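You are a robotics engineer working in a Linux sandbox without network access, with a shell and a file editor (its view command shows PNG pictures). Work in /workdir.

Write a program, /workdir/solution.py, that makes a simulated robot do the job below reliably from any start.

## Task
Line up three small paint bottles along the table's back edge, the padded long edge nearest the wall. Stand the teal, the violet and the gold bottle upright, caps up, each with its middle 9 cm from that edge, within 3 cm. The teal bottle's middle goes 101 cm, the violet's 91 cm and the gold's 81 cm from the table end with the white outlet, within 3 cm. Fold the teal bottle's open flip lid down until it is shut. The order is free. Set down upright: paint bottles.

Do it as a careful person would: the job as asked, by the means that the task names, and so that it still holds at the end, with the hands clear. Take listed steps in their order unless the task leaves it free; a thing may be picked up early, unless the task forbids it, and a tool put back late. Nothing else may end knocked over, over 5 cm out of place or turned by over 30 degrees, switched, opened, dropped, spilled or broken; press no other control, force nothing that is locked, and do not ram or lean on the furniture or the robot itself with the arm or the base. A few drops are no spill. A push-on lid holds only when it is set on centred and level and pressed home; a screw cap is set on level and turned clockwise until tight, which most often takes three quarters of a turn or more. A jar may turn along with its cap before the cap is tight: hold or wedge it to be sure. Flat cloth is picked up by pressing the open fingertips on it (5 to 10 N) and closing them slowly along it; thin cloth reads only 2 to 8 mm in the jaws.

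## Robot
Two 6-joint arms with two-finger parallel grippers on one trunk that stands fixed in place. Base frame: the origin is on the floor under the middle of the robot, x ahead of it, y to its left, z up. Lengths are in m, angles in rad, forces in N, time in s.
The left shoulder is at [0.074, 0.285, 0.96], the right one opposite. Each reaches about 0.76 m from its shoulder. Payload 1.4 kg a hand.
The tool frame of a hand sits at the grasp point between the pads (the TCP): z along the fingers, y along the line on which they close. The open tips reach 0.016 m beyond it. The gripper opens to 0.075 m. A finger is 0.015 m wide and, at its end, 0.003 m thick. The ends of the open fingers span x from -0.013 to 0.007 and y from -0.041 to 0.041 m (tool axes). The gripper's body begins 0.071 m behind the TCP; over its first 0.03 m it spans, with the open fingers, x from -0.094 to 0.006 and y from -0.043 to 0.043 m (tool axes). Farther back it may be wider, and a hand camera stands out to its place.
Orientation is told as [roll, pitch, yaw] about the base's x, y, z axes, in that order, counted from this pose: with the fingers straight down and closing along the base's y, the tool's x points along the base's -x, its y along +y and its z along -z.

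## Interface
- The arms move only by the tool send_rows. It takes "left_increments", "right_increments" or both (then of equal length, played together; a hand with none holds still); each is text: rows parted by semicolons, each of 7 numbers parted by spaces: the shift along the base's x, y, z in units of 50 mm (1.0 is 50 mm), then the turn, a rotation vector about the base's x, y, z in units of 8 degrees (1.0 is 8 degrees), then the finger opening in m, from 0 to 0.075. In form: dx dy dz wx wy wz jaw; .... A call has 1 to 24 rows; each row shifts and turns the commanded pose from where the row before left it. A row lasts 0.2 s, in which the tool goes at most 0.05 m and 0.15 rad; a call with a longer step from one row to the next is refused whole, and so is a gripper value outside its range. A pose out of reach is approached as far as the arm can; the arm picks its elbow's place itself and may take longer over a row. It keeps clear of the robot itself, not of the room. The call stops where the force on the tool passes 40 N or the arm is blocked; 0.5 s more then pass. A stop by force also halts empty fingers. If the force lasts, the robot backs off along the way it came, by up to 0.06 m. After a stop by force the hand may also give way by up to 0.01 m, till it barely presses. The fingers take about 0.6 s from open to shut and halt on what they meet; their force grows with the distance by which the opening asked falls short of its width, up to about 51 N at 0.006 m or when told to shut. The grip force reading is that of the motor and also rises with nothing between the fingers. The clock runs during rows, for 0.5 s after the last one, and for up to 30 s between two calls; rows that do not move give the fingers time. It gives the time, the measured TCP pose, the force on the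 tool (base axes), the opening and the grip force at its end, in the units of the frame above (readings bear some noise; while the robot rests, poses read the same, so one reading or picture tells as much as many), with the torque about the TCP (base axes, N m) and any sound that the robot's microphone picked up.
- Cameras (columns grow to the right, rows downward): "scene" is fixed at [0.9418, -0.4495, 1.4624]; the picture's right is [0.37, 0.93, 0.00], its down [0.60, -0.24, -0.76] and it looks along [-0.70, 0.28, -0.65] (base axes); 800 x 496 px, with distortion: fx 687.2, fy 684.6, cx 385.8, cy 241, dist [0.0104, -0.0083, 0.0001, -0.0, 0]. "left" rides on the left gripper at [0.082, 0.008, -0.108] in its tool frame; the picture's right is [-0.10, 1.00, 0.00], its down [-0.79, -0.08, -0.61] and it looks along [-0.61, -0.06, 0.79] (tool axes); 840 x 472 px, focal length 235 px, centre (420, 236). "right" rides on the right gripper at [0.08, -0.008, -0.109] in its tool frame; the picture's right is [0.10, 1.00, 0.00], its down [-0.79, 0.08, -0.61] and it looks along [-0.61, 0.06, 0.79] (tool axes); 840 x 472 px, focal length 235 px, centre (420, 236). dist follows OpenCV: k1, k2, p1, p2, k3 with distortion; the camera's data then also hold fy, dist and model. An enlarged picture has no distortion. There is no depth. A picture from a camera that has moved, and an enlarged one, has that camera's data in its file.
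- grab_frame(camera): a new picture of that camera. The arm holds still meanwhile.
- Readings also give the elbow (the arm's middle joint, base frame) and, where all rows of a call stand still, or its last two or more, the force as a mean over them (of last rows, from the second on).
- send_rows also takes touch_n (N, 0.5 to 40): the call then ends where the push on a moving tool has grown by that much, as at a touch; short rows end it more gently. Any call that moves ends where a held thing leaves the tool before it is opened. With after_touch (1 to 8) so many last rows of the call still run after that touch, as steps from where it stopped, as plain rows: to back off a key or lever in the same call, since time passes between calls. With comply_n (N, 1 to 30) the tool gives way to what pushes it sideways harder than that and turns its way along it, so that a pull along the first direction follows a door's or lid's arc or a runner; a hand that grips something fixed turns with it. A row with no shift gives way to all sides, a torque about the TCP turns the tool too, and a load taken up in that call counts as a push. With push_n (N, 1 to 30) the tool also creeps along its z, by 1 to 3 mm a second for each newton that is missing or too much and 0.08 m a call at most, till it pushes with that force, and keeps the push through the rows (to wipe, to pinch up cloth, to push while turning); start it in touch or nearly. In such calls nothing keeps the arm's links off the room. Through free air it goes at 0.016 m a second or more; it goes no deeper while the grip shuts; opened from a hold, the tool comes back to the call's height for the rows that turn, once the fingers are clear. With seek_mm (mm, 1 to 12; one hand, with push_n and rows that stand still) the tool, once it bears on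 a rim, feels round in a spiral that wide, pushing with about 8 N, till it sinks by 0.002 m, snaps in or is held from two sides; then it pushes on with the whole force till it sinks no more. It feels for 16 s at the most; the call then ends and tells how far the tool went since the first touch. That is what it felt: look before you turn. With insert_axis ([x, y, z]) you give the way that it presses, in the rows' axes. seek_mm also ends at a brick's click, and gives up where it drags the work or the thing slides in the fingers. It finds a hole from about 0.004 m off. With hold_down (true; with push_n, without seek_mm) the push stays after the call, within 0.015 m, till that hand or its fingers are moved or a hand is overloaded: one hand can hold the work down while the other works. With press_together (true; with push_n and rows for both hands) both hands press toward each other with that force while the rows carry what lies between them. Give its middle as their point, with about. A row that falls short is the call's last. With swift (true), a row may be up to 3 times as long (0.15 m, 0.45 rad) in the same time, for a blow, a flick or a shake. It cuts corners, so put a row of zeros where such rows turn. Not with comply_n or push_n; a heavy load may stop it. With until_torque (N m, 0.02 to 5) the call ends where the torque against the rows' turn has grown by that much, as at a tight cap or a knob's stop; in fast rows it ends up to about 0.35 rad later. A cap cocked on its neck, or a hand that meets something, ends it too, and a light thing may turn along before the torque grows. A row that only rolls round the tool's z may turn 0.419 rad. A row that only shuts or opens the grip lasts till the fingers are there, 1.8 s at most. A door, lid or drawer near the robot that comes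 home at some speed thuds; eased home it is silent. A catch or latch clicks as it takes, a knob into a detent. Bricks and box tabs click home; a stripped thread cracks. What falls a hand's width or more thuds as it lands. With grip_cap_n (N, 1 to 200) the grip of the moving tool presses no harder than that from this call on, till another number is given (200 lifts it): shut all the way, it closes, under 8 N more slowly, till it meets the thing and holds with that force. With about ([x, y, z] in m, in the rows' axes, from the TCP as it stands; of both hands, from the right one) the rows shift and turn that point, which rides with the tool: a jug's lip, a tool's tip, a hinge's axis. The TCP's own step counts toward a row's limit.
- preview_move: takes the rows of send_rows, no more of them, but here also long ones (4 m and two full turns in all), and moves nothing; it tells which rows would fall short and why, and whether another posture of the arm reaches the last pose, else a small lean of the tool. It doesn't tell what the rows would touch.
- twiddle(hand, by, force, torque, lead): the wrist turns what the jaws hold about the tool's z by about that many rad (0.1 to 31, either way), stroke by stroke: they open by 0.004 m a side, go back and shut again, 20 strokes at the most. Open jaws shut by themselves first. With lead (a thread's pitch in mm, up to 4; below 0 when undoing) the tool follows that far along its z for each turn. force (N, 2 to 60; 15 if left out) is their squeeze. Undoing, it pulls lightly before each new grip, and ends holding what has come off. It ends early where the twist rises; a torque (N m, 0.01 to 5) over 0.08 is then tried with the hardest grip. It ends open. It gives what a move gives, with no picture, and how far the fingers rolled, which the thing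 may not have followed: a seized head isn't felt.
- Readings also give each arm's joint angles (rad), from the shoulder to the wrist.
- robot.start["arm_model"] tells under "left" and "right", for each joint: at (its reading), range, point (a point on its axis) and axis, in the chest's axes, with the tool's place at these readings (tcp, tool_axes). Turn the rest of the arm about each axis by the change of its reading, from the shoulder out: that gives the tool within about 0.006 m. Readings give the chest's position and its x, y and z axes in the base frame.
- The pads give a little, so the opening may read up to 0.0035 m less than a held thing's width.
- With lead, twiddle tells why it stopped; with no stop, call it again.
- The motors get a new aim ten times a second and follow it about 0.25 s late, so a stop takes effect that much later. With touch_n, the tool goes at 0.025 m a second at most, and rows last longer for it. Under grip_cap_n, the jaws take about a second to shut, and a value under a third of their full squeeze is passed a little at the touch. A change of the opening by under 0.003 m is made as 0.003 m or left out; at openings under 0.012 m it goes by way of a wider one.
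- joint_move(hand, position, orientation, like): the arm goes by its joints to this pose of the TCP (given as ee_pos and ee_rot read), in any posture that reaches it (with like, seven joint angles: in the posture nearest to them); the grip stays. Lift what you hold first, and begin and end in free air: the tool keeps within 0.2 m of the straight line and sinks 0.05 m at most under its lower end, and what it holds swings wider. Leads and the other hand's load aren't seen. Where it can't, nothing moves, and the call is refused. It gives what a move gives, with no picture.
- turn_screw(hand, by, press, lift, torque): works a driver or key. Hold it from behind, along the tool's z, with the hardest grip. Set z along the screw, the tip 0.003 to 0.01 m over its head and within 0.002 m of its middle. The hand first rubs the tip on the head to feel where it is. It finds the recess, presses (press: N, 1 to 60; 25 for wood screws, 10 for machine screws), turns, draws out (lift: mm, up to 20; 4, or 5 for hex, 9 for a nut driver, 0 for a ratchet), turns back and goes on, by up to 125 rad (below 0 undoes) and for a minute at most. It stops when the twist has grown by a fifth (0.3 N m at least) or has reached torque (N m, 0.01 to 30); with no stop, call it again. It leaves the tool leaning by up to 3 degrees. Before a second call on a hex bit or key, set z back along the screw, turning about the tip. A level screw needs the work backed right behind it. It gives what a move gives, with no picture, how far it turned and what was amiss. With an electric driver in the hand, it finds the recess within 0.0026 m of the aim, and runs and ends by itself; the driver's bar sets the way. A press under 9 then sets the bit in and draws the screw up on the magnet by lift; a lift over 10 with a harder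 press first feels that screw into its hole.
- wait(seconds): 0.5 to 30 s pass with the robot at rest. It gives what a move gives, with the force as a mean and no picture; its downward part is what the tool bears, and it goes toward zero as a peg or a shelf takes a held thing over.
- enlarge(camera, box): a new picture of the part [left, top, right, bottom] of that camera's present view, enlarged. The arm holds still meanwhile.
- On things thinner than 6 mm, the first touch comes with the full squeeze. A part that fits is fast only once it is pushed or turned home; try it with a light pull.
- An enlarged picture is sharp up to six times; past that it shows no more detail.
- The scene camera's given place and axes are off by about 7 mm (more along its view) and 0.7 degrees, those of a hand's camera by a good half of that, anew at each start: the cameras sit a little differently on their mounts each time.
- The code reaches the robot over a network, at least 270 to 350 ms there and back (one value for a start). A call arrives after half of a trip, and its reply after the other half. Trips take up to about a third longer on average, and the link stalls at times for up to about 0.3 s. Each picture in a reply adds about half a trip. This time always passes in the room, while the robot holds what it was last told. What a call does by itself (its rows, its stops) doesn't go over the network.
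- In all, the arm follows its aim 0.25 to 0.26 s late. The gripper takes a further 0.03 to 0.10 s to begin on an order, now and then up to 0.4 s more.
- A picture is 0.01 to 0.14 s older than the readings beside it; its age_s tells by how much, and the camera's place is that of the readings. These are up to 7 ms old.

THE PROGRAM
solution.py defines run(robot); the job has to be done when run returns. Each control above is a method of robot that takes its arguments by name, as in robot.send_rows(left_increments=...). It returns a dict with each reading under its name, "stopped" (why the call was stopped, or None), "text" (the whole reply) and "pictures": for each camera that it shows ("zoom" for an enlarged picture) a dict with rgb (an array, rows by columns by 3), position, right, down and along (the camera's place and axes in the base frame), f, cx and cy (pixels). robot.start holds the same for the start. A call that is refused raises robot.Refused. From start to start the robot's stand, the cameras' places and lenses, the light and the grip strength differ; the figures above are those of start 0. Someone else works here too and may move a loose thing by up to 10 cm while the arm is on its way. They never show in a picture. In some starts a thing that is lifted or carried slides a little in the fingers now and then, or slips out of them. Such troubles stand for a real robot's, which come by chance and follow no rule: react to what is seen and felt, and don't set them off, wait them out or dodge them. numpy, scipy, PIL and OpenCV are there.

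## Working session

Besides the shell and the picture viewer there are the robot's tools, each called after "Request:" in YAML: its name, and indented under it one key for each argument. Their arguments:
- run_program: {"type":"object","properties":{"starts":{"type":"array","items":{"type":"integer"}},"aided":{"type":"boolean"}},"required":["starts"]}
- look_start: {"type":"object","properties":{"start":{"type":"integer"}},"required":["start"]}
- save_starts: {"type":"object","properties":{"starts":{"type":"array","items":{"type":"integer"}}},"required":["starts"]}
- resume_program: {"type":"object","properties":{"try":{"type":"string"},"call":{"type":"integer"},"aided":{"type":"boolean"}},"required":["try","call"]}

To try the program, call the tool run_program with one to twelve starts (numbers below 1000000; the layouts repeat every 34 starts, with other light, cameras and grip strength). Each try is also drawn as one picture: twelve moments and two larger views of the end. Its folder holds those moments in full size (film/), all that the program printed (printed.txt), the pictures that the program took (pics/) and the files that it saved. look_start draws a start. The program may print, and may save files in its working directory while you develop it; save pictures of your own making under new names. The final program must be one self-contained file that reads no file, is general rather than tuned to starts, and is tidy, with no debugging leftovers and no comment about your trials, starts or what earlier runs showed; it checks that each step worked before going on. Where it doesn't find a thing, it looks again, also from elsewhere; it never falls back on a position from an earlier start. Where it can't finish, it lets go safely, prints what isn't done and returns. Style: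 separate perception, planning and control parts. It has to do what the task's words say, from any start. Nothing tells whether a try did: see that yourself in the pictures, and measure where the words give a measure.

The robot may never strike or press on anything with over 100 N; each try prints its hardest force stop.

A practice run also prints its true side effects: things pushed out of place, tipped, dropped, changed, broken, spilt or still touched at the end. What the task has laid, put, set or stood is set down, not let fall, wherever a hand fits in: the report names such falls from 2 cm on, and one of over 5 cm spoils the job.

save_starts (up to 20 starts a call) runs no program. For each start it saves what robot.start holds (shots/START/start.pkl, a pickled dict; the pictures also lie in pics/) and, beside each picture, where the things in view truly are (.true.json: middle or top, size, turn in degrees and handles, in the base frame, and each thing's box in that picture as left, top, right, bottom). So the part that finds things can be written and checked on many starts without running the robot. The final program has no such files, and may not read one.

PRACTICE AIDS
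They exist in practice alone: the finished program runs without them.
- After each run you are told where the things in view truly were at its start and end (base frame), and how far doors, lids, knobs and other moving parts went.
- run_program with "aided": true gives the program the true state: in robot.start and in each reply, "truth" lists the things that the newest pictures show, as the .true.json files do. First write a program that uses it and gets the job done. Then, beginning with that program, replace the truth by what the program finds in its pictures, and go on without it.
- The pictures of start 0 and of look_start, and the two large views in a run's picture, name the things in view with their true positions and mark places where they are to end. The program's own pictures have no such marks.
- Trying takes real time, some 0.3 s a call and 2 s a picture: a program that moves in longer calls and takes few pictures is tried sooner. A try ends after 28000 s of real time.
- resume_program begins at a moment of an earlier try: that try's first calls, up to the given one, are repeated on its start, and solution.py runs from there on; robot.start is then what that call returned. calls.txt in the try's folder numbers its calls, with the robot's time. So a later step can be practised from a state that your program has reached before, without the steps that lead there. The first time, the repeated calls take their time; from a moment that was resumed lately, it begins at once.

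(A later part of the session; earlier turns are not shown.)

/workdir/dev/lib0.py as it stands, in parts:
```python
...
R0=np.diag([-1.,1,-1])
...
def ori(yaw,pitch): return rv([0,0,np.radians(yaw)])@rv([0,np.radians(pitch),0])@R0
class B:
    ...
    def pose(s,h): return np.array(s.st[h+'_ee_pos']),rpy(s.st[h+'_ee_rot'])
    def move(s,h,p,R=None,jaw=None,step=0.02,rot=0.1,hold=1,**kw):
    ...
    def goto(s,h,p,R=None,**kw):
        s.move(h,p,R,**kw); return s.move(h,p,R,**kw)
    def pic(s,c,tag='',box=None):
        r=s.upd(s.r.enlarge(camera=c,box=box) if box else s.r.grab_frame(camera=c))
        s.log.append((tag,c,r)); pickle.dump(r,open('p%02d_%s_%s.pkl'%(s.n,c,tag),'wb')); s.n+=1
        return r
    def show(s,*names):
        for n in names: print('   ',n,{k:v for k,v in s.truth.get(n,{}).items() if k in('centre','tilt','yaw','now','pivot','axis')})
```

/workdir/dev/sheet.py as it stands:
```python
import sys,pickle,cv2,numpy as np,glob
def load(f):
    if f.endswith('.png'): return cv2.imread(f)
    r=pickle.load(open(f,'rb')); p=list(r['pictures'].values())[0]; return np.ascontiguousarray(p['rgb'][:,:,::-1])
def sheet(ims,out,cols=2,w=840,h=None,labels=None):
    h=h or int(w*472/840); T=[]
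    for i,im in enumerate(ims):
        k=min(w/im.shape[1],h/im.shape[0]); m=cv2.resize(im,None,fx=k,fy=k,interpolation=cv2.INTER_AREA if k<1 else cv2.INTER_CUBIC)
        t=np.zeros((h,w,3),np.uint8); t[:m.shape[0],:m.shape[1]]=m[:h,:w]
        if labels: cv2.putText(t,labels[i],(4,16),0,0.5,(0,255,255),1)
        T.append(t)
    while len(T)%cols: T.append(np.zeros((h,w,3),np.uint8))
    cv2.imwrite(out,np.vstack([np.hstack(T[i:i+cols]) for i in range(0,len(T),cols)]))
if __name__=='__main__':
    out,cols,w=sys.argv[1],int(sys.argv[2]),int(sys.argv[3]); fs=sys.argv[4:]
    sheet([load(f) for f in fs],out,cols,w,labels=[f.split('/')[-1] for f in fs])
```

```bash
cd /workdir; grep -E "^t=|teal|^\[" runs/005_start1/printed.txt | cut -c1-200; cd runs/005_start1; ls *.pkl; python3 ../../dev/sheet.py ../../my/a.png 3 600 p01* p03* p04* p05* p07* p08* p09* p10* p11* p14* p15* p16*
```

```text
[ 0.404 -0.091  0.862] [ 0.361  -0.9326  0.    ]
t=49.5 left to [0.3  0.12 1.  ] err mm [-2.5  3.2 -0.6] deg [-0.1  0.6  0.5] F [-2.5, 2.4, -2.2] w 0.0 42.8 stop None []
t=52.5 left to [ 0.3826 -0.0358  0.9354] err mm [0.7 0.3 1.9] deg [-0.2 -0.8  0.2] F [-2.8, 3.5, 0.0] w 0.0 42.9 stop None []
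t=53.7 left to [ 0.3826 -0.0358  0.9354] err mm [ 1.1 -1.  -0.4] deg [ 0.  -0.4  0.1] F [-2.4, 3.0, -0.1] w 0.0 43.3 stop None []
t=56.2 left to [ 0.3935 -0.0638  0.8934] err mm [-2.   0.3  0.9] deg [-0.1  0.4 -0.7] F [-1.9, 2.4, -0.8] w 0.0 43.2 stop None []
t=57.4 left to [ 0.3935 -0.0638  0.8934] err mm [ 1.3 -1.3  0.4] deg [-0.2  0.  -0.1] F [-0.7, 1.8, 0.8] w 0.0 43.3 stop None []
    teal bottle lid {'centre': [0.404, -0.09, 0.876], 'axis': [-0.93, -0.36, 0.06], 'pivot': [0.403, -0.091, 0.862], 'now': 85.7}
    teal paint bottle {'centre': [0.405, -0.103, 0.811], 'yaw': 21.0, 'tilt': 4}
t=60.4 left to [ 0.3989 -0.0778  0.8934] err mm [1.1 1.2 0.3] deg [-0.6 -0.4 -0.1] F [-2.7, 3.5, 0.6] w 0.0 42.9 stop None []
t=61.6 left to [ 0.3989 -0.0778  0.8934] err mm [-0.1 -1.1  0.4] deg [0.2 0.1 0.4] F [-3.6, 2.9, -0.2] w 0.0 42.8 stop None []
    teal bottle lid {'centre': [0.404, -0.09, 0.876], 'axis': [-0.93, -0.36, 0.06], 'pivot': [0.403, -0.091, 0.862], 'now': 85.7}
    teal paint bottle {'centre': [0.405, -0.103, 0.811], 'yaw': 21.0, 'tilt': 4}
t=63.5 left to [ 0.4025 -0.0871  0.8934] err mm [ 0.9  0.7 -0.4] deg [0.3 0.  0.1] F [-2.7, 5.4, -0.5] w 0.0 42.6 stop None []
t=64.7 left to [ 0.4025 -0.0871  0.8934] err mm [ 0.8  0.6 -0.5] deg [0.3 0.  0.1] F [-3.2, 4.2, -0.5] w 0.0 43.4 stop None []
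    teal bottle lid {'centre': [0.404, -0.091, 0.876], 'axis': [-0.93, -0.36, 0.06], 'pivot': [0.403, -0.091, 0.862], 'now': 79.0}
    teal paint bottle {'centre': [0.405, -0.103, 0.811], 'yaw': 21.0, 'tilt': 4}
t=66.8 left to [ 0.4072 -0.0992  0.8914] err mm [0.5 1.6 0.9] deg [-0.2 -0.1  0.2] F [-3.5, 3.8, -1.0] w 0.0 43.4 stop None []
t=68.0 left to [ 0.4072 -0.0992  0.8914] err mm [ 0.9 -0.4  0.6] deg [-0.1 -0.3  0.1] F [-2.7, 4.0, 0.3] w 0.0 42.8 stop None []
    teal bottle lid {'centre': [0.407, -0.098, 0.874], 'axis': [-0.93, -0.36, 0.06], 'pivot': [0.403, -0.091, 0.862], 'now': 49.5}
    teal paint bottle {'centre': [0.405, -0.103, 0.811], 'yaw': 21.0, 'tilt': 4}
t=70.8 left to [ 0.4081 -0.0996  0.872 ] err mm [ 2.1 -0.5 16.1] deg [-0.1 -0.2  0.1] F [-0.3, -0.3, 0.5] w 0.0 43.0 stop stopped in row 5 (left hand): the force on the tool changed by as much as was 
    teal bottle lid {'centre': [0.407, -0.098, 0.873], 'axis': [-0.93, -0.36, 0.06], 'pivot': [0.403, -0.091, 0.862], 'now': 46.6}
    teal paint bottle {'centre': [0.405, -0.103, 0.811], 'yaw': 21.0, 'tilt': 4}
t=74.4 left to [ 0.4102 -0.1001  0.8681] err mm [ 2.3 -2.7 10.7] deg [-0.9 -0.9 -0.1] F [0.4, 0.3, 2.6] w 0.0 43.4 stop None []
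    teal bottle lid {'centre': [0.407, -0.099, 0.872], 'axis': [-0.93, -0.36, 0.06], 'pivot': [0.403, -0.091, 0.862], 'now': 40.2}
    teal paint bottle {'centre': [0.405, -0.103, 0.811], 'yaw': 21.0, 'tilt': 4}
t=78.1 left to [ 0.4125 -0.1028  0.8588] err mm [ 2.1 -1.1  2.2] deg [-0.1 -0.3  0.1] F [-0.1, 0.8, 2.9] w 0.0 43.3 stop None []
    teal bottle lid {'centre': [0.408, -0.103, 0.866], 'axis': [-0.93, -0.36, 0.06], 'pivot': [0.403, -0.091, 0.862], 'now': 8.1}
    teal paint bottle {'centre': [0.405, -0.103, 0.811], 'yaw': 21.0, 'tilt': 4}
t=81.7 left to [ 0.4146 -0.1039  0.841 ] err mm [ 2.4 -1.6 11.7] deg [-0.6 -0.6  0.1] F [-1.5, 2.2, 6.9] w 0.0 42.9 stop None []
    teal bottle lid {'centre': [0.408, -0.104, 0.866], 'axis': [-0.93, -0.36, 0.06], 'pivot': [0.403, -0.091, 0.862], 'now': 8.1}
    teal paint bottle {'centre': [0.405, -0.104, 0.811], 'yaw': 21.0, 'tilt': 4}
t=85.4 left to [ 0.417  -0.1055  0.8327] err mm [ 6.7 -2.5 -4.7] deg [-0.7 -0.7  0.5] F [2.2, -1.8, 2.7] w 0.0 43.0 stop None []
    teal bottle lid {'centre': [0.411, -0.112, 0.866], 'axis': [-0.92, -0.38, 0.05], 'pivot': [0.406, -0.099, 0.863], 'now': 7.9}
    teal paint bottle {'centre': [0.406, -0.108, 0.811], 'yaw': 22.0, 'tilt': 6}
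['stopped', 'text', 'clock', 'left_ee_pos', 'left_ee_rot', 'left_force', 'left_torque', 'left_grip_width', 'left_grasp_force', 'left_joint angles', 'left_elbow', 'right_ee_pos', 'right_ee_rot', 'right
t=87.8 left to [ 0.4007 -0.0824  0.9054] err mm [-14.1   9.4 -27.4] deg [ 3.1  3.3 -0.3] F [1.9, -0.9, -1.9] w 0.0 43.0 stop None []
t=89.2 left to [ 0.3899 -0.0545  0.9054] err mm [-1.1 -2.   3.4] deg [ 0.  -0.4 -0.3] F [2.9, -3.5, -0.2] w 0.0 42.9 stop None []
t=90.4 left to [ 0.3899 -0.0545  0.9054] err mm [-0.5 -1.   2.8] deg [-0.2 -0.1 -0.3] F [1.4, -2.2, 0.6] w 0.0 42.9 stop None []
    teal bottle lid {'centre': [0.406, -0.106, 0.867], 'axis': [-0.91, -0.4, 0.05], 'pivot': [0.401, -0.094, 0.863], 'now': 10.2}
    teal paint bottle {'centre': [0.402, -0.103, 0.811], 'yaw': 24.0, 'tilt': 6}
p00_scene_s.pkl
p01_left_a.pkl
p02_right_a.pkl
p03_left_b.pkl
p04_right_b.pkl
p05_scene_b.pkl
p06_right_c.pkl
p07_right_c.pkl
p08_right_c.pkl
p09_left_c.pkl
p10_left_d.pkl
p11_left_d.pkl
p12_left_d.pkl
p13_left_d.pkl
p14_left_d.pkl
p15_left_e.pkl
p16_right_e.pkl
```

View /workdir/my/a.png

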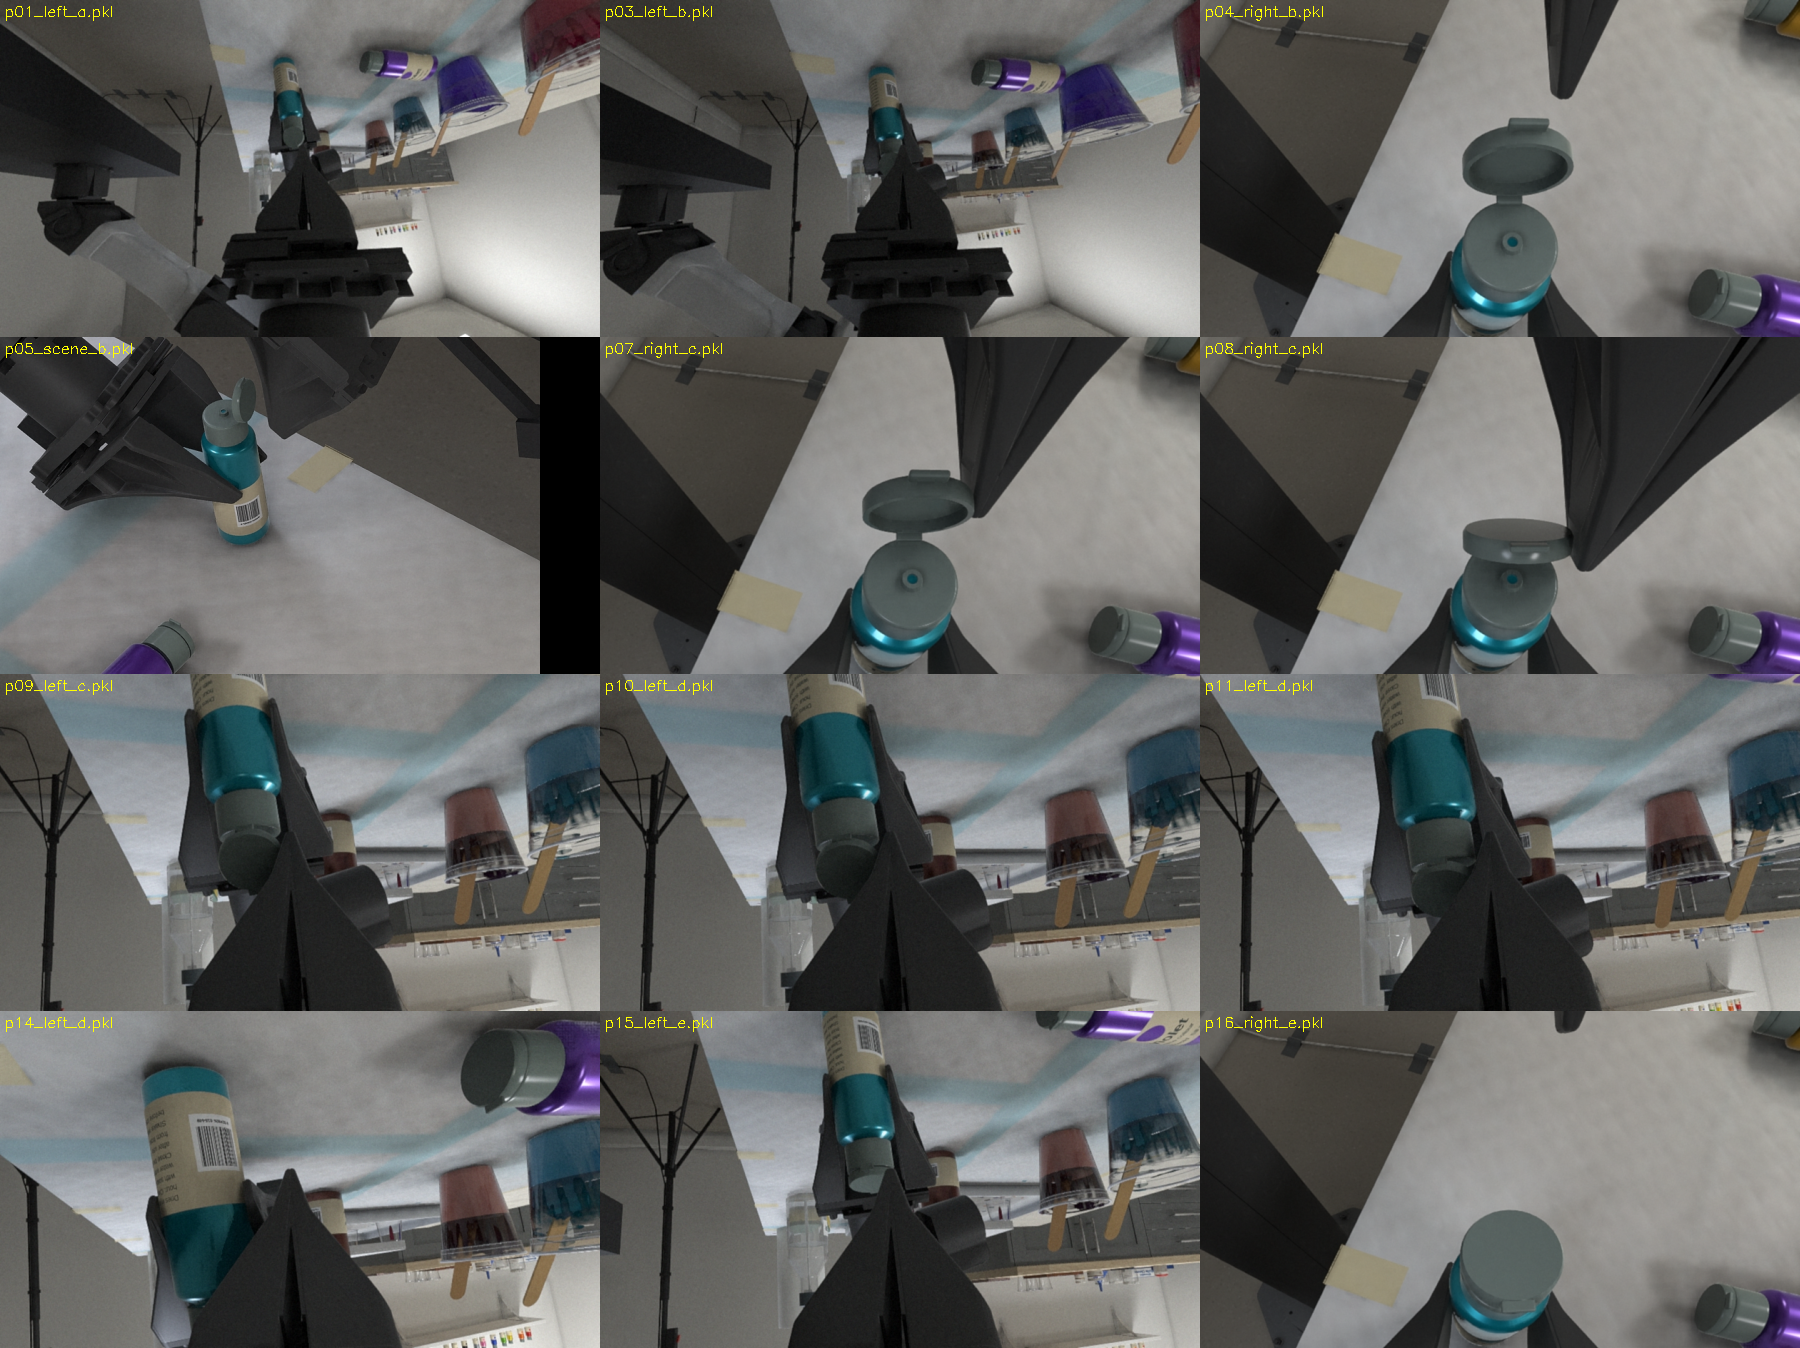

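```bash
cd /workdir
cat > dev/e3.py <<'E'
def run(robot):
    b=B(robot); b.jaw['right']=0.0
    b.pic('scene','s')
    l=b.truth['teal bottle lid']; piv=np.array(l['pivot']); ax=np.array(l['axis']); ax[2]=0; ax/=np.linalg.norm(ax)
    u=np.cross([0,0,1],ax); print(piv,u)
    yaw=np.degrees(np.arctan2(u[1],u[0])); R=ori(yaw,-45); tip=np.array([0.003,0.012,0.016]); Z=np.array([0,0,1.])
    b.move('right',b.pose('right')[0],None,jaw=0.04,hold=4);b.move('right',b.pose('right')[0],None,jaw=0.07,hold=4)
    b.pic('scene','s');b.show('teal bottle lid','teal paint bottle')
    b.move('left',[0.3,0.12,1.0],ori(-30,-20),jaw=0.0)
    def at(d,h): return piv+u*d+Z*h-R@tip
    b.goto('left',at(-0.05,0.06),R)
    b.goto('left',at(-0.02,0.018),R); b.pic('right','b',[300,40,560,260]); b.show('teal bottle lid','teal paint bottle')
    for d,h in((0.0,0.018),(0.018,0.016)):
        r=b.goto('left',at(d,h),R,step=0.003); b.pic('right','c',[300,40,560,260]); b.show('teal bottle lid','teal paint bottle')
    b.move('left',at(0.018,0.006),R,step=0.002); b.pic('left','c',[300,100,560,320]); b.show('teal bottle lid','teal paint bottle')
    for k in range(12):
        p,_=b.pose('left')
        r=b.move('left',p-Z*0.003,None,step=0.002,hold=3); print(r['text'].split('chest axes')[1][70:],[k for k in r if 'sound' in k]); b.pic('left','d',[300,100,560,320]); b.show('teal bottle lid','teal paint bottle')
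        if b.truth['teal bottle lid']['now']<1: break
    print(r['text']); print(list(r))
    b.move('left',b.pose('left')[0]+Z*0.04,None); b.goto('left',at(-0.03,0.03),R); b.pic('left','e',[300,100,560,320]); b.pic('right','e',[300,40,560,260]); b.show('teal bottle lid','teal paint bottle')
E
cat dev/lib0.py dev/e3.py > solution.py
```

```text
(no output)
```

Request:
resume_program:
  try: "runs/004_start1"
  call: 38
  aided: true

```text
start 1: the program ran to its end; ended at 105 s after 47 calls; force stops 0; side effects: bottle teal lid is still touched; picture: runs/006_start1/film.png
truly, at the start (base frame, m): teal paint bottle middle [0.547, -0.161, 0.779], turned 92.0 degrees; padded table back top [0.385, 0.0, 0.762], turned 90.0 degrees; teal bottle lid middle [0.482, -0.163, 0.765], turned to 87.5 degrees (shut 0.0, open 150.0); violet paint bottle middle [0.558, -0.057, 0.778], turned 94.0 degrees; gold paint bottle middle [0.555, 0.145, 0.778], turned 92.0 degrees; teal bottle cap middle [0.503, -0.162, 0.78], turned 92.0 degrees; berry bottle lid middle [0.45, 0.3, 0.863], turned to -0.0 degrees (shut 0.0, open 150.0); berry bottle cap middle [0.45, 0.3, 0.853], turned 90.0 degrees; gold bottle lid middle [0.501, 0.143, 0.778], turned to 0.0 degrees (shut 0.0, open 150.0); violet bottle lid middle [0.505, -0.061, 0.778], turned to 0.0 degrees (shut 0.0, open 150.0); gold bottle cap middle [0.511, 0.143, 0.778], turned 92.0 degrees; berry paint bottle middle [0.45, 0.3, 0.81], turned 90.0 degrees; violet bottle cap middle [0.515, -0.06, 0.778], turned 94.0 degrees; copper jar cap middle [0.55, -0.33, 0.856], turned 90.0 degrees; copper paint jar middle [0.55, -0.33, 0.811], turned 90.0 degrees; clean stir stick middle [0.393, 0.427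, 0.839], turned 21.0 degrees
truly, at the end (base frame, m): teal paint bottle middle [0.419, -0.127, 0.808], turned 23.0 degrees; padded table back top [0.385, 0.0, 0.762], turned 90.0 degrees; teal bottle lid middle [0.437, -0.148, 0.868], turned to 85.8 degrees (shut 0.0, open 150.0); violet paint bottle middle [0.558, -0.057, 0.778], turned 94.0 degrees; gold paint bottle middle [0.555, 0.145, 0.778], turned 92.0 degrees; teal bottle cap middle [0.433, -0.149, 0.843], turned 23.0 degrees; violet bottle lid middle [0.505, -0.061, 0.778], turned to 0.0 degrees (shut 0.0, open 150.0); violet bottle cap middle [0.515, -0.06, 0.778], turned 94.0 degrees; gold bottle lid middle [0.501, 0.143, 0.778], turned to 0.0 degrees (shut 0.0, open 150.0); gold bottle cap middle [0.511, 0.143, 0.778], turned 92.0 degrees; violet stir stick middle [0.667, -0.075, 0.831], turned -19.0 degrees; copper paint jar middle [0.55, -0.33, 0.811], turned 90.0 degrees; copper jar cap middle [0.55, -0.33, 0.856], turned 90.0 degrees; violet paint cup middle [0.674, -0.056, 0.806], turned 90.0 degrees; teal paint cup middle [0.679, -0.154, 0.806], turned 90.0 degrees; teal stir stick middle [0.678, -0.173, 0.83], turned -2.0 degrees
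truly, parts that move: teal bottle lid turns from 0 (shut) to 150 (open) degrees: 87.5 at the start, 85.7 to 87.5 on the way, 85.8 at the end; berry bottle lid turns from 0 (shut) to 150 (open) degrees: -0 at the start, -0 to -0 on the way, -0 at the end; gold bottle lid turns from 0 (shut) to 150 (open) degrees: 0 at the start, 0 to 0 on the way, 0 at the end; violet bottle lid turns from 0 (shut) to 150 (open) degrees: 0 at the start, 0 to 0 on the way, 0 at the end
. ] deg [-0.1 -0.1  0.1] F [-0.6, 0.7, 1.2] w 0.0 43.0 stop None []
 []
    teal bottle lid {'centre': [0.419, -0.125, 0.877], 'axis': [-0.92, -0.39, 0.07], 'pivot': [0.417, -0.122, 0.864], 'now': 85.7}
    teal paint bottle {'centre': [0.411, -0.118, 0.811], 'yaw': 23.0, 'tilt': 21}
t=98.6 left to [ 0.3972 -0.1056  0.8493] err mm [ 0.3 -0.5 -0.5] deg [0. 0. 0.] F [0.6, -0.4, 2.6] w 0.0 43.3 stop None []
 []
    teal bottle lid {'centre': [0.437, -0.148, 0.868], 'axis': [-0.91, -0.38, 0.14], 'pivot': [0.433, -0.142, 0.857], 'now': 85.8}
    teal paint bottle {'centre': [0.418, -0.127, 0.808], 'yaw': 23.0, 'tilt': 37}
clock: 98.6
left_ee_pos: [0.3975, -0.1061, 0.8488]
left_ee_rot: [0.0, -0.789, -1.199]
left_force: [0.6, -0.4, 2.6]
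left_mean force: [-0.09, 0.14, 2.02]
left_torque: [0.05, 0.03, 0.0]
left_grip_width: 0.0
left_grasp_force: 43.3
left_joint angles: [0.815, 0.628, 0.0, 1.688, 0.075, 1.302, -0.278]
left_elbow: [0.1802, 0.1721, 1.174]
right_ee_pos: [0.3998, -0.1006, 0.8173]
right_ee_rot: [0.007, 0.886, -1.222]
right_force: [0.3, 0.1, 1.6]
right_mean force: [0.06, -0.11, 0.16]
right_torque: [-0.01, 0.01, 0.0]
right_grip_width: 0.0695
right_grasp_force: 0.2
right_joint angles: [0.131, 0.887, 0.0, 1.646, 0.859, 0.71, 1.239]
right_elbow: [0.2832, -0.271, 1.1269]
left joints allow a turn about the tool's z of: [1.745, -2.269]
chest position: [0.0, 0.0, 0.96]
chest axes: [[1.0, 0.0, 0.0], [0.0, 1.0, 0.0], [0.0, 0.0, 1.0]]
['stopped', 'text', 'clock', 'left_ee_pos', 'left_ee_rot', 'left_force', 'left_mean force', 'left_torque', 'left_grip_width', 'left_grasp_force', 'left_joint angles', 'left_elbow', 'right_ee_pos', 'right_ee_rot', 'right_force', 'right_mean force', 'right_torque', 'right_grip_width', 'right_grasp_force', 'right_joint angles', 'right_elbow', "left joints allow a turn about the tool's z of", 'chest position', 'chest axes', 'truth', 'pictures']
t=100.6 left to [ 0.3975 -0.1061  0.8888] err mm [ -2.3   2.7 -14.7] deg [ 0.9  0.9 -0.1] F [0.0, -0.1, -2.6] w 0.0 43.2 stop None []
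t=102.2 left to [ 0.3787 -0.0588  0.9054] err mm [ 0.9 -4.1  5. ] deg [-0.3 -0.2  0.2] F [4.5, -4.0, -0.1] w 0.0 42.5 stop None []
t=103.5 left to [ 0.3787 -0.0588  0.9054] err mm [-0.8  0.6 -0.9] deg [ 0.2  0.3 -0.1] F [2.5, -3.8, 0.3] w 0.0 43.3 stop None []
    teal bottle lid {'centre': [0.437, -0.148, 0.868], 'axis': [-0.91, -0.38, 0.14], 'pivot': [0.433, -0.142, 0.857], 'now': 85.8}
    teal paint bottle {'centre': [0.419, -0.127, 0.808], 'yaw': 23.0, 'tilt': 37}
```

```bash
cd /workdir; grep -E "^t=|teal|^\[|click" runs/006_start1/printed.txt | cut -c1-170
```

```text
[ 0.404 -0.091  0.862] [ 0.361  -0.9326  0.    ]
t=48.1 right to [ 0.4002 -0.1003  0.8174] err mm [-0.4 -0.5  0.2] deg [ 0.   0.1 -0.1] F [-1.0, 1.1, 0.2] w 0.0394 0.1 stop None []
t=50.1 right to [ 0.3998 -0.1008  0.8176] err mm [ 0.1  0.2 -0.1] deg [ 0.  -0.   0.1] F [-0.9, 0.0, 0.6] w 0.0695 0.0 stop None []
    teal bottle lid {'centre': [0.396, -0.089, 0.875], 'axis': [-0.92, -0.38, 0.0], 'pivot': [0.396, -0.09, 0.861], 'now': 85.7}
    teal paint bottle {'centre': [0.401, -0.103, 0.81], 'yaw': 22.0, 'tilt': 0}
t=54.0 left to [0.3  0.12 1.  ] err mm [-3.3  1.8 -0.1] deg [-0.   0.5  0.4] F [0.2, 0.0, 0.3] w 0.0 43.4 stop None []
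t=57.0 left to [ 0.3714 -0.0401  0.9354] err mm [3.  2.9 0.2] deg [ 0.  -0.3  0.3] F [-2.5, 3.2, -0.3] w 0.0 43.2 stop None []
t=58.2 left to [ 0.3714 -0.0401  0.9354] err mm [ 0.4 -1.1  1.3] deg [-0.1 -0.3 -0.2] F [-4.8, 4.1, -0.4] w 0.0 43.2 stop None []
t=59.8 left to [ 0.3823 -0.0681  0.8934] err mm [-1.7  0.2 -0. ] deg [-0.1  0.3 -0.4] F [-4.8, 5.6, 0.4] w 0.0 42.8 stop None []
t=61.0 left to [ 0.3823 -0.0681  0.8934] err mm [ 1.  -1.7  1.6] deg [-0.4 -0.4  0. ] F [-2.3, 2.1, 1.1] w 0.0 43.1 stop None []
    teal bottle lid {'centre': [0.396, -0.089, 0.875], 'axis': [-0.92, -0.38, 0.0], 'pivot': [0.396, -0.09, 0.861], 'now': 85.7}
    teal paint bottle {'centre': [0.401, -0.103, 0.81], 'yaw': 22.0, 'tilt': 0}
t=63.8 left to [ 0.3895 -0.0868  0.8934] err mm [ 1.2 -0.9 -0.2] deg [-0.1 -0.1 -0.2] F [-2.6, 3.0, -0.9] w 0.0 43.1 stop None []
t=65.0 left to [ 0.3895 -0.0868  0.8934] err mm [ 1.1 -1.1 -0.1] deg [ 0.1 -0.1  0.2] F [0.6, 0.5, 0.8] w 0.0 43.3 stop None []
    teal bottle lid {'centre': [0.4, -0.095, 0.876], 'axis': [-0.92, -0.38, 0.01], 'pivot': [0.4, -0.096, 0.863], 'now': 85.7}
    teal paint bottle {'centre': [0.403, -0.105, 0.811], 'yaw': 22.0, 'tilt': 4}
t=67.7 left to [ 0.396  -0.1035  0.8914] err mm [-1.1  1.2  1.8] deg [-0.  -0.2  0. ] F [-3.5, 3.9, -0.3] w 0.0 43.1 stop None []
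t=68.9 left to [ 0.396  -0.1035  0.8914] err mm [-0.5  0.8 -1. ] deg [0.  0.1 0.1] F [-2.5, 4.2, -0.6] w 0.0 43.5 stop None []
    teal bottle lid {'centre': [0.41, -0.11, 0.878], 'axis': [-0.92, -0.38, 0.04], 'pivot': [0.409, -0.109, 0.864], 'now': 85.7}
    teal paint bottle {'centre': [0.407, -0.112, 0.811], 'yaw': 23.0, 'tilt': 13}
t=71.3 left to [ 0.396  -0.1035  0.8814] err mm [ 1.  -0.9  2.2] deg [0.  0.1 0.1] F [-0.6, 1.3, 1.1] w 0.0 43.7 stop None []
    teal bottle lid {'centre': [0.411, -0.112, 0.878], 'axis': [-0.92, -0.38, 0.05], 'pivot': [0.41, -0.11, 0.864], 'now': 85.7}
    teal paint bottle {'centre': [0.408, -0.112, 0.812], 'yaw': 23.0, 'tilt': 14}
t=73.6 left to [ 0.397  -0.1044  0.8806] err mm [ 0.8 -1.3  1.6] deg [-0.2 -0.2  0. ] F [0.0, 1.0, 1.2] w 0.0 43.2 stop None []
    teal bottle lid {'centre': [0.412, -0.113, 0.878], 'axis': [-0.92, -0.38, 0.05], 'pivot': [0.41, -0.111, 0.864], 'now': 85.7}
    teal paint bottle {'centre': [0.408, -0.113, 0.812], 'yaw': 23.0, 'tilt': 14}
t=75.9 left to [ 0.3978 -0.1057  0.8792] err mm [0.4 0.1 0.2] deg [0. 0. 0.] F [0.1, 0.6, 2.4] w 0.0 43.0 stop None []
    teal bottle lid {'centre': [0.412, -0.113, 0.878], 'axis': [-0.92, -0.38, 0.05], 'pivot': [0.411, -0.112, 0.864], 'now': 85.7}
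    teal paint bottle {'centre': [0.408, -0.113, 0.812], 'yaw': 23.0, 'tilt': 15}
t=78.2 left to [ 0.3982 -0.1056  0.8764] err mm [-0.2  0.5 -0.7] deg [0.1 0.  0. ] F [0.3, 0.5, 2.0] w 0.0 43.4 stop None []
    teal bottle lid {'centre': [0.412, -0.113, 0.878], 'axis': [-0.92, -0.38, 0.05], 'pivot': [0.41, -0.111, 0.864], 'now': 85.7}
    teal paint bottle {'centre': [0.408, -0.113, 0.812], 'yaw': 23.0, 'tilt': 14}
t=80.4 left to [ 0.398  -0.1051  0.8727] err mm [ 0.  -0.7  0.7] deg [-0.1 -0.  -0. ] F [0.2, -0.3, 1.6] w 0.0 43.2 stop None []
    teal bottle lid {'centre': [0.412, -0.114, 0.878], 'axis': [-0.92, -0.38, 0.05], 'pivot': [0.411, -0.112, 0.864], 'now': 85.7}
    teal paint bottle {'centre': [0.408, -0.113, 0.812], 'yaw': 23.0, 'tilt': 15}
t=82.7 left to [ 0.398  -0.1058  0.8704] err mm [-0.1  0.  -0.5] deg [0. 0. 0.] F [-0.7, 0.2, 0.7] w 0.0 43.7 stop None []
    teal bottle lid {'centre': [0.412, -0.114, 0.878], 'axis': [-0.92, -0.38, 0.05], 'pivot': [0.411, -0.112, 0.864], 'now': 85.7}
    teal paint bottle {'centre': [0.408, -0.113, 0.812], 'yaw': 23.0, 'tilt': 15}
t=85.0 left to [ 0.3979 -0.1058  0.8669] err mm [ 0.6 -1.   0.9] deg [-0.2 -0.3  0. ] F [1.0, 0.6, 1.7] w 0.0 43.1 stop None []
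    teal bottle lid {'centre': [0.413, -0.115, 0.878], 'axis': [-0.92, -0.39, 0.05], 'pivot': [0.411, -0.113, 0.864], 'now': 85.7}
    teal paint bottle {'centre': [0.409, -0.114, 0.812], 'yaw': 23.0, 'tilt': 16}
t=87.2 left to [ 0.3985 -0.1068  0.8648] err mm [ 0.6 -0.1  2.4] deg [-0.2 -0.1 -0.1] F [0.5, 0.3, 2.0] w 0.0 42.9 stop None []
    teal bottle lid {'centre': [0.413, -0.117, 0.878], 'axis': [-0.92, -0.39, 0.05], 'pivot': [0.412, -0.115, 0.864], 'now': 85.7}
    teal paint bottle {'centre': [0.409, -0.115, 0.812], 'yaw': 23.0, 'tilt': 16}
t=89.5 left to [ 0.3991 -0.1069  0.8642] err mm [-0.8  0.3 -0.5] deg [0.1 0.1 0. ] F [-0.2, 0.1, 0.6] w 0.0 43.4 stop None []
    teal bottle lid {'centre': [0.417, -0.121, 0.877], 'axis': [-0.92, -0.39, 0.06], 'pivot': [0.415, -0.119, 0.864], 'now': 85.7}
    teal paint bottle {'centre': [0.41, -0.116, 0.811], 'yaw': 23.0, 'tilt': 19}
t=91.8 left to [ 0.3983 -0.1066  0.8607] err mm [-0.7  1.2 -2.5] deg [0.3 0.3 0. ] F [0.5, -0.2, 0.8] w 0.0 43.1 stop None []
    teal bottle lid {'centre': [0.418, -0.122, 0.877], 'axis': [-0.92, -0.39, 0.07], 'pivot': [0.416, -0.119, 0.864], 'now': 85.7}
    teal paint bottle {'centre': [0.411, -0.117, 0.811], 'yaw': 23.0, 'tilt': 20}
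t=94.0 left to [ 0.3976 -0.1054  0.8552] err mm [-0.3 -0.2 -0.9] deg [ 0.1  0.1 -0.1] F [-0.1, 0.7, 1.4] w 0.0 43.2 stop None []
    teal bottle lid {'centre': [0.419, -0.124, 0.877], 'axis': [-0.92, -0.39, 0.07], 'pivot': [0.417, -0.121, 0.864], 'now': 85.7}
    teal paint bottle {'centre': [0.411, -0.117, 0.811], 'yaw': 23.0, 'tilt': 21}
t=96.3 left to [ 0.3973 -0.1056  0.8513] err mm [-0.1  0.   1. ] deg [-0.1 -0.1  0.1] F [-0.6, 0.7, 1.2] w 0.0 43.0 stop None []
    teal bottle lid {'centre': [0.419, -0.125, 0.877], 'axis': [-0.92, -0.39, 0.07], 'pivot': [0.417, -0.122, 0.864], 'now': 85.7}
    teal paint bottle {'centre': [0.411, -0.118, 0.811], 'yaw': 23.0, 'tilt': 21}
t=98.6 left to [ 0.3972 -0.1056  0.8493] err mm [ 0.3 -0.5 -0.5] deg [0. 0. 0.] F [0.6, -0.4, 2.6] w 0.0 43.3 stop None []
    teal bottle lid {'centre': [0.437, -0.148, 0.868], 'axis': [-0.91, -0.38, 0.14], 'pivot': [0.433, -0.142, 0.857], 'now': 85.8}
    teal paint bottle {'centre': [0.418, -0.127, 0.808], 'yaw': 23.0, 'tilt': 37}
['stopped', 'text', 'clock', 'left_ee_pos', 'left_ee_rot', 'left_force', 'left_mean force', 'left_torque', 'left_grip_width', 'left_grasp_force', 'left_joint angles', 'le
t=100.6 left to [ 0.3975 -0.1061  0.8888] err mm [ -2.3   2.7 -14.7] deg [ 0.9  0.9 -0.1] F [0.0, -0.1, -2.6] w 0.0 43.2 stop None []
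t=102.2 left to [ 0.3787 -0.0588  0.9054] err mm [ 0.9 -4.1  5. ] deg [-0.3 -0.2  0.2] F [4.5, -4.0, -0.1] w 0.0 42.5 stop None []
t=103.5 left to [ 0.3787 -0.0588  0.9054] err mm [-0.8  0.6 -0.9] deg [ 0.2  0.3 -0.1] F [2.5, -3.8, 0.3] w 0.0 43.3 stop None []
    teal bottle lid {'centre': [0.437, -0.148, 0.868], 'axis': [-0.91, -0.38, 0.14], 'pivot': [0.433, -0.142, 0.857], 'now': 85.8}
    teal paint bottle {'centre': [0.419, -0.127, 0.808], 'yaw': 23.0, 'tilt': 37}
```

```bash
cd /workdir
python3 - <<'E'
s=open('dev/e3.py').read()
s=s.replace("    b.move('right',b.pose('right')[0],None,jaw=0.04,hold=4);b.move('right',b.pose('right')[0],None,jaw=0.07,hold=4)\n","")
s=s.replace("    print(r['text']); print(list(r))\n","")
s=s.replace("def run(robot):\n","import sys\ndef run(robot):\n    out=open('log.txt','w',buffering=1)\n    so=sys.stdout; sys.stdout=out\n    try: run2(robot)\n    finally: sys.stdout=so\ndef run2(robot):\n")
s=s.replace("b.move('left',at(0.018,0.006),R,step=0.002)","b.move('left',at(0.02,0.006),R,step=0.002)")
s=s.replace("[k for k in r if 'sound' in k])","[k for k in r if k not in robot.start],r.get('left_mean force'))")
open('dev/e4.py','w').write(s)
E
cat dev/lib0.py dev/e4.py > solution.py
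```

```text
(no output)
```

Request:
resume_program:
  try: "runs/004_start1"
  call: 38
  aided: true

```text
start 1: the program ran to its end; ended at 101 s after 45 calls; force stops 0; side effects: bottle teal is still touched; picture: runs/007_start1/film.png
truly, at the start (base frame, m): teal paint bottle middle [0.547, -0.161, 0.779], turned 92.0 degrees; padded table back top [0.385, 0.0, 0.762], turned 90.0 degrees; teal bottle lid middle [0.482, -0.163, 0.765], turned to 87.5 degrees (shut 0.0, open 150.0); violet paint bottle middle [0.558, -0.057, 0.778], turned 94.0 degrees; gold paint bottle middle [0.555, 0.145, 0.778], turned 92.0 degrees; teal bottle cap middle [0.503, -0.162, 0.78], turned 92.0 degrees; berry bottle lid middle [0.45, 0.3, 0.863], turned to -0.0 degrees (shut 0.0, open 150.0); berry bottle cap middle [0.45, 0.3, 0.853], turned 90.0 degrees; gold bottle lid middle [0.501, 0.143, 0.778], turned to 0.0 degrees (shut 0.0, open 150.0); violet bottle lid middle [0.505, -0.061, 0.778], turned to 0.0 degrees (shut 0.0, open 150.0); gold bottle cap middle [0.511, 0.143, 0.778], turned 92.0 degrees; berry paint bottle middle [0.45, 0.3, 0.81], turned 90.0 degrees; violet bottle cap middle [0.515, -0.06, 0.778], turned 94.0 degrees; copper jar cap middle [0.55, -0.33, 0.856], turned 90.0 degrees; copper paint jar middle [0.55, -0.33, 0.811], turned 90.0 degrees; clean stir stick middle [0.393, 0.427, 0.839], turned 21.0 degrees
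truly, at the end (base frame, m): teal paint bottle middle [0.406, -0.105, 0.811], turned 28.0 degrees; padded table back top [0.385, 0.0, 0.762], turned 90.0 degrees; teal bottle lid middle [0.415, -0.122, 0.863], turned to 8.2 degrees (shut 0.0, open 150.0); violet paint bottle middle [0.558, -0.057, 0.778], turned 94.0 degrees; gold paint bottle middle [0.555, 0.145, 0.778], turned 92.0 degrees; teal bottle cap middle [0.413, -0.118, 0.852], turned 28.0 degrees; violet bottle lid middle [0.505, -0.061, 0.778], turned to 0.0 degrees (shut 0.0, open 150.0); violet bottle cap middle [0.515, -0.06, 0.778], turned 94.0 degrees; gold bottle lid middle [0.501, 0.143, 0.778], turned to 0.0 degrees (shut 0.0, open 150.0); gold bottle cap middle [0.511, 0.143, 0.778], turned 92.0 degrees; violet stir stick middle [0.667, -0.075, 0.831], turned -19.0 degrees; copper paint jar middle [0.55, -0.33, 0.811], turned 90.0 degrees; copper jar cap middle [0.55, -0.33, 0.856], turned 90.0 degrees; violet paint cup middle [0.674, -0.056, 0.806], turned 90.0 degrees; teal paint cup middle [0.679, -0.154, 0.806], turned 90.0 degrees; teal stir stick middle [0.678, -0.173, 0.83], turned -2.0 degrees
truly, parts that move: teal bottle lid turns from 0 (shut) to 150 (open) degrees: 87.5 at the start, 7.5 to 87.5 on the way, 8.2 at the end; berry bottle lid turns from 0 (shut) to 150 (open) degrees: -0 at the start, -0 to -0 on the way, -0 at the end; gold bottle lid turns from 0 (shut) to 150 (open) degrees: 0 at the start, 0 to 0 on the way, 0 at the end; violet bottle lid turns from 0 (shut) to 150 (open) degrees: 0 at the start, 0 to 0 on the way, 0 at the end
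```

```bash
cd /workdir; grep -v "paint bottle" runs/007_start1/log.txt | sed -e "s/{'centre.*'now'/now/" | tail -n +12| cut -c1-200
```

```text
t=63.7 left to [ 0.396  -0.1035  0.8914] err mm [-2.6  6.6  0.7] deg [0.9 0.9 0.5] F [-4.4, 6.9, 1.8] w 0.0 40.4 stop None []
t=65.3 left to [ 0.396  -0.1035  0.8914] err mm [-0.6  1.9  1.7] deg [0.6 0.3 0.3] F [-2.6, 4.5, 3.2] w 0.0 40.3 stop None []
    teal bottle lid now: 8.0}
t=68.2 left to [ 0.3967 -0.1054  0.8814] err mm [ 1.  -3.1 11.9] deg [-0.9 -0.2  0.1] F [-2.8, 5.1, 9.5] w 0.0 40.2 stop None []
    teal bottle lid now: 7.9}
t=70.5 left to [ 0.3977 -0.1085  0.8903] err mm [ 0.8 -1.6  3. ] deg [-0.5 -0.4 -0. ] F [-1.4, 4.0, 6.9] w 0.0 39.9 stop None []
 ['left_mean force', 'right_mean force', "left joints allow a turn about the tool's z of"] [-2.13, 4.47, 7.97]
    teal bottle lid now: 7.8}
t=72.7 left to [ 0.3985 -0.1101  0.8903] err mm [ 1.2 -2.6  3.2] deg [-0.7 -0.3 -0.3] F [-2.4, 4.4, 8.1] w 0.0 40.3 stop None []
 ['left_mean force', 'right_mean force', "left joints allow a turn about the tool's z of"] [-2.19, 4.07, 8.46]
    teal bottle lid now: 7.8}
t=75.0 left to [ 0.3997 -0.1127  0.8905] err mm [ 0.4 -0.9  2.8] deg [-0.4 -0.3 -0. ] F [-2.7, 3.9, 8.2] w 0.0 40.4 stop None []
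 ['left_mean force', 'right_mean force', "left joints allow a turn about the tool's z of"] [-3.2, 4.89, 8.83]
    teal bottle lid now: 7.8}
t=77.2 left to [ 0.4001 -0.1136  0.8903] err mm [ 0.4 -1.5  2.8] deg [-0.4 -0.2 -0.2] F [-3.1, 4.3, 9.6] w 0.0 40.6 stop None []
 ['left_mean force', 'right_mean force', "left joints allow a turn about the tool's z of"] [-2.23, 4.39, 9.78]
    teal bottle lid now: 7.7}
t=79.5 left to [ 0.4005 -0.1151  0.8901] err mm [ 0.6 -1.3  2.9] deg [-0.6 -0.3 -0. ] F [-3.9, 5.1, 10.3] w 0.0 40.6 stop None []
 ['left_mean force', 'right_mean force', "left joints allow a turn about the tool's z of"] [-3.51, 5.45, 10.46]
    teal bottle lid now: 7.7}
t=81.8 left to [ 0.4011 -0.1164  0.89  ] err mm [ 0.8 -1.3  2.8] deg [-0.2 -0.2  0.1] F [-2.7, 6.6, 10.7] w 0.0 39.8 stop None []
 ['left_mean force', 'right_mean force', "left joints allow a turn about the tool's z of"] [-3.02, 5.19, 10.7]
    teal bottle lid now: 7.7}
t=84.0 left to [ 0.4019 -0.1177  0.8898] err mm [ 0.7 -0.8  2.7] deg [-0.4 -0.2 -0.1] F [-5.4, 7.5, 11.1] w 0.0 39.8 stop None []
 ['left_mean force', 'right_mean force', "left joints allow a turn about the tool's z of"] [-5.66, 8.16, 11.33]
    teal bottle lid now: 7.6}
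t=86.3 left to [ 0.4026 -0.1185  0.8895] err mm [ 0.5 -1.5  2.9] deg [-0.4 -0.2 -0.1] F [-4.0, 6.4, 11.4] w 0.0 40.4 stop None []
 ['left_mean force', 'right_mean force', "left joints allow a turn about the tool's z of"] [-4.29, 6.42, 11.94]
    teal bottle lid now: 7.6}
t=88.6 left to [ 0.4031 -0.12    0.8894] err mm [ 0.6 -2.2  2.8] deg [-0.5 -0.2 -0.2] F [-4.2, 6.5, 11.4] w 0.0 40.4 stop None []
 ['left_mean force', 'right_mean force', "left joints allow a turn about the tool's z of"] [-4.52, 6.79, 12.0]
    teal bottle lid now: 7.6}
t=90.8 left to [ 0.4037 -0.1222  0.8892] err mm [ 0.5 -1.3  2.7] deg [-0.6 -0.4 -0.2] F [-2.7, 6.4, 11.8] w 0.0 39.8 stop None []
 ['left_mean force', 'right_mean force', "left joints allow a turn about the tool's z of"] [-3.84, 5.7, 12.72]
    teal bottle lid now: 7.6}
t=93.1 left to [ 0.4042 -0.1235  0.8889] err mm [ 0.7 -2.3  2.4] deg [-0.6 -0.2 -0.3] F [-4.6, 6.4, 12.7] w 0.0 40.1 stop None []
 ['left_mean force', 'right_mean force', "left joints allow a turn about the tool's z of"] [-4.63, 6.48, 12.93]
    teal bottle lid now: 7.5}
t=95.3 left to [ 0.4049 -0.1258  0.8883] err mm [ 0.3 -1.4  2.9] deg [-0.3 -0.3  0. ] F [-3.8, 6.6, 13.3] w 0.0 40.5 stop None []
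 ['left_mean force', 'right_mean force', "left joints allow a turn about the tool's z of"] [-4.31, 6.45, 12.96]
    teal bottle lid now: 7.5}
t=97.4 left to [ 0.4052 -0.1272  0.9312] err mm [ -2.8   7.1 -39.1] deg [2.8 1.4 0.6] F [-2.0, 2.8, 1.5] w 0.0 40.7 stop None []
t=99.2 left to [ 0.3787 -0.0588  0.9054] err mm [ -2.4   1.2 -13.8] deg [2.1 1.1 0.1] F [2.2, -3.2, -0.3] w 0.0 40.5 stop None []
t=100.4 left to [ 0.3787 -0.0588  0.9054] err mm [-0.2  2.3 -1.4] deg [0.8 0.1 0.4] F [2.6, -3.1, -0.7] w 0.0 39.8 stop None []
    teal bottle lid now: 8.2}
```

```bash
cd /workdir; head -12 runs/007_start1/log.txt | cut -c1-170;  grep "paint bottle" runs/007_start1/log.txt | cut -c20-100; cd runs/007_start1;  python3 ../../dev/sheet.py ../../my/a.png 3 560 p01* p02* p03* p04* p16* film/$(ls film | sed -n 10p)
```

```text
[ 0.404 -0.091  0.862] [ 0.361  -0.9326  0.    ]
    teal bottle lid {'centre': [0.404, -0.09, 0.876], 'axis': [-0.93, -0.36, 0.06], 'pivot': [0.404, -0.091, 0.862], 'now': 85.7}
    teal paint bottle {'centre': [0.405, -0.103, 0.811], 'yaw': 21.0, 'tilt': 4}
t=50.0 left to [0.3  0.12 1.  ] err mm [-2.6  3.  -0.8] deg [0.1 0.5 0.1] F [2.3, 0.2, 0.5] w 0.0 39.9 stop None []
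t=53.0 left to [ 0.3714 -0.0401  0.9354] err mm [ 0.7  2.3 -0.1] deg [-0.   0.1  0.7] F [-3.5, 3.1, -1.3] w 0.0 40.5 stop None []
t=54.2 left to [ 0.3714 -0.0401  0.9354] err mm [ 0.5 -0.3 -0.1] deg [-0.2 -0.1  0.1] F [-2.2, 3.2, -0.9] w 0.0 40.5 stop None []
t=55.8 left to [ 0.3823 -0.0681  0.8934] err mm [-1.1 -1.3  1.6] deg [-0.1  0.1 -1.1] F [-3.0, 3.6, 1.0] w 0.0 40.4 stop None []
t=57.0 left to [ 0.3823 -0.0681  0.8934] err mm [ 2.7 -3.   3.8] deg [-0.5 -0.9 -0.2] F [-0.8, 1.6, -0.3] w 0.0 40.8 stop None []
    teal bottle lid {'centre': [0.404, -0.09, 0.876], 'axis': [-0.93, -0.36, 0.06], 'pivot': [0.404, -0.091, 0.862], 'now': 85.7}
    teal paint bottle {'centre': [0.405, -0.103, 0.811], 'yaw': 21.0, 'tilt': 4}
t=59.6 left to [ 0.3895 -0.0868  0.8934] err mm [ 0.1  1.7 -1.6] deg [0.2 0.1 0.2] F [-2.3, 4.0, 0.0] w 0.0 40.0 stop None []
t=60.9 left to [ 0.3895 -0.0868  0.8934] err mm [-0.8 -0.  -1.2] deg [0.2 0.1 0.1] F [-0.5, 2.8, -0.5] w 0.0 40.4 stop None []
le {'centre': [0.405, -0.103, 0.811], 'yaw': 21.0, 'tilt': 4}
le {'centre': [0.405, -0.103, 0.811], 'yaw': 21.0, 'tilt': 4}
le {'centre': [0.405, -0.103, 0.811], 'yaw': 21.0, 'tilt': 4}
le {'centre': [0.406, -0.106, 0.811], 'yaw': 22.0, 'tilt': 6}
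le {'centre': [0.408, -0.11, 0.811], 'yaw': 23.0, 'tilt': 9}
le {'centre': [0.408, -0.111, 0.811], 'yaw': 23.0, 'tilt': 10}
le {'centre': [0.409, -0.112, 0.811], 'yaw': 23.0, 'tilt': 12}
le {'centre': [0.409, -0.113, 0.812], 'yaw': 24.0, 'tilt': 13}
le {'centre': [0.41, -0.113, 0.812], 'yaw': 24.0, 'tilt': 14}
le {'centre': [0.41, -0.114, 0.812], 'yaw': 24.0, 'tilt': 14}
le {'centre': [0.41, -0.115, 0.812], 'yaw': 24.0, 'tilt': 15}
le {'centre': [0.411, -0.115, 0.812], 'yaw': 24.0, 'tilt': 16}
le {'centre': [0.411, -0.116, 0.812], 'yaw': 24.0, 'tilt': 17}
le {'centre': [0.412, -0.117, 0.812], 'yaw': 24.0, 'tilt': 18}
le {'centre': [0.412, -0.118, 0.812], 'yaw': 24.0, 'tilt': 19}
le {'centre': [0.413, -0.119, 0.811], 'yaw': 25.0, 'tilt': 21}
le {'centre': [0.413, -0.119, 0.811], 'yaw': 25.0, 'tilt': 22}
le {'centre': [0.406, -0.105, 0.811], 'yaw': 28.0, 'tilt': 21}
```

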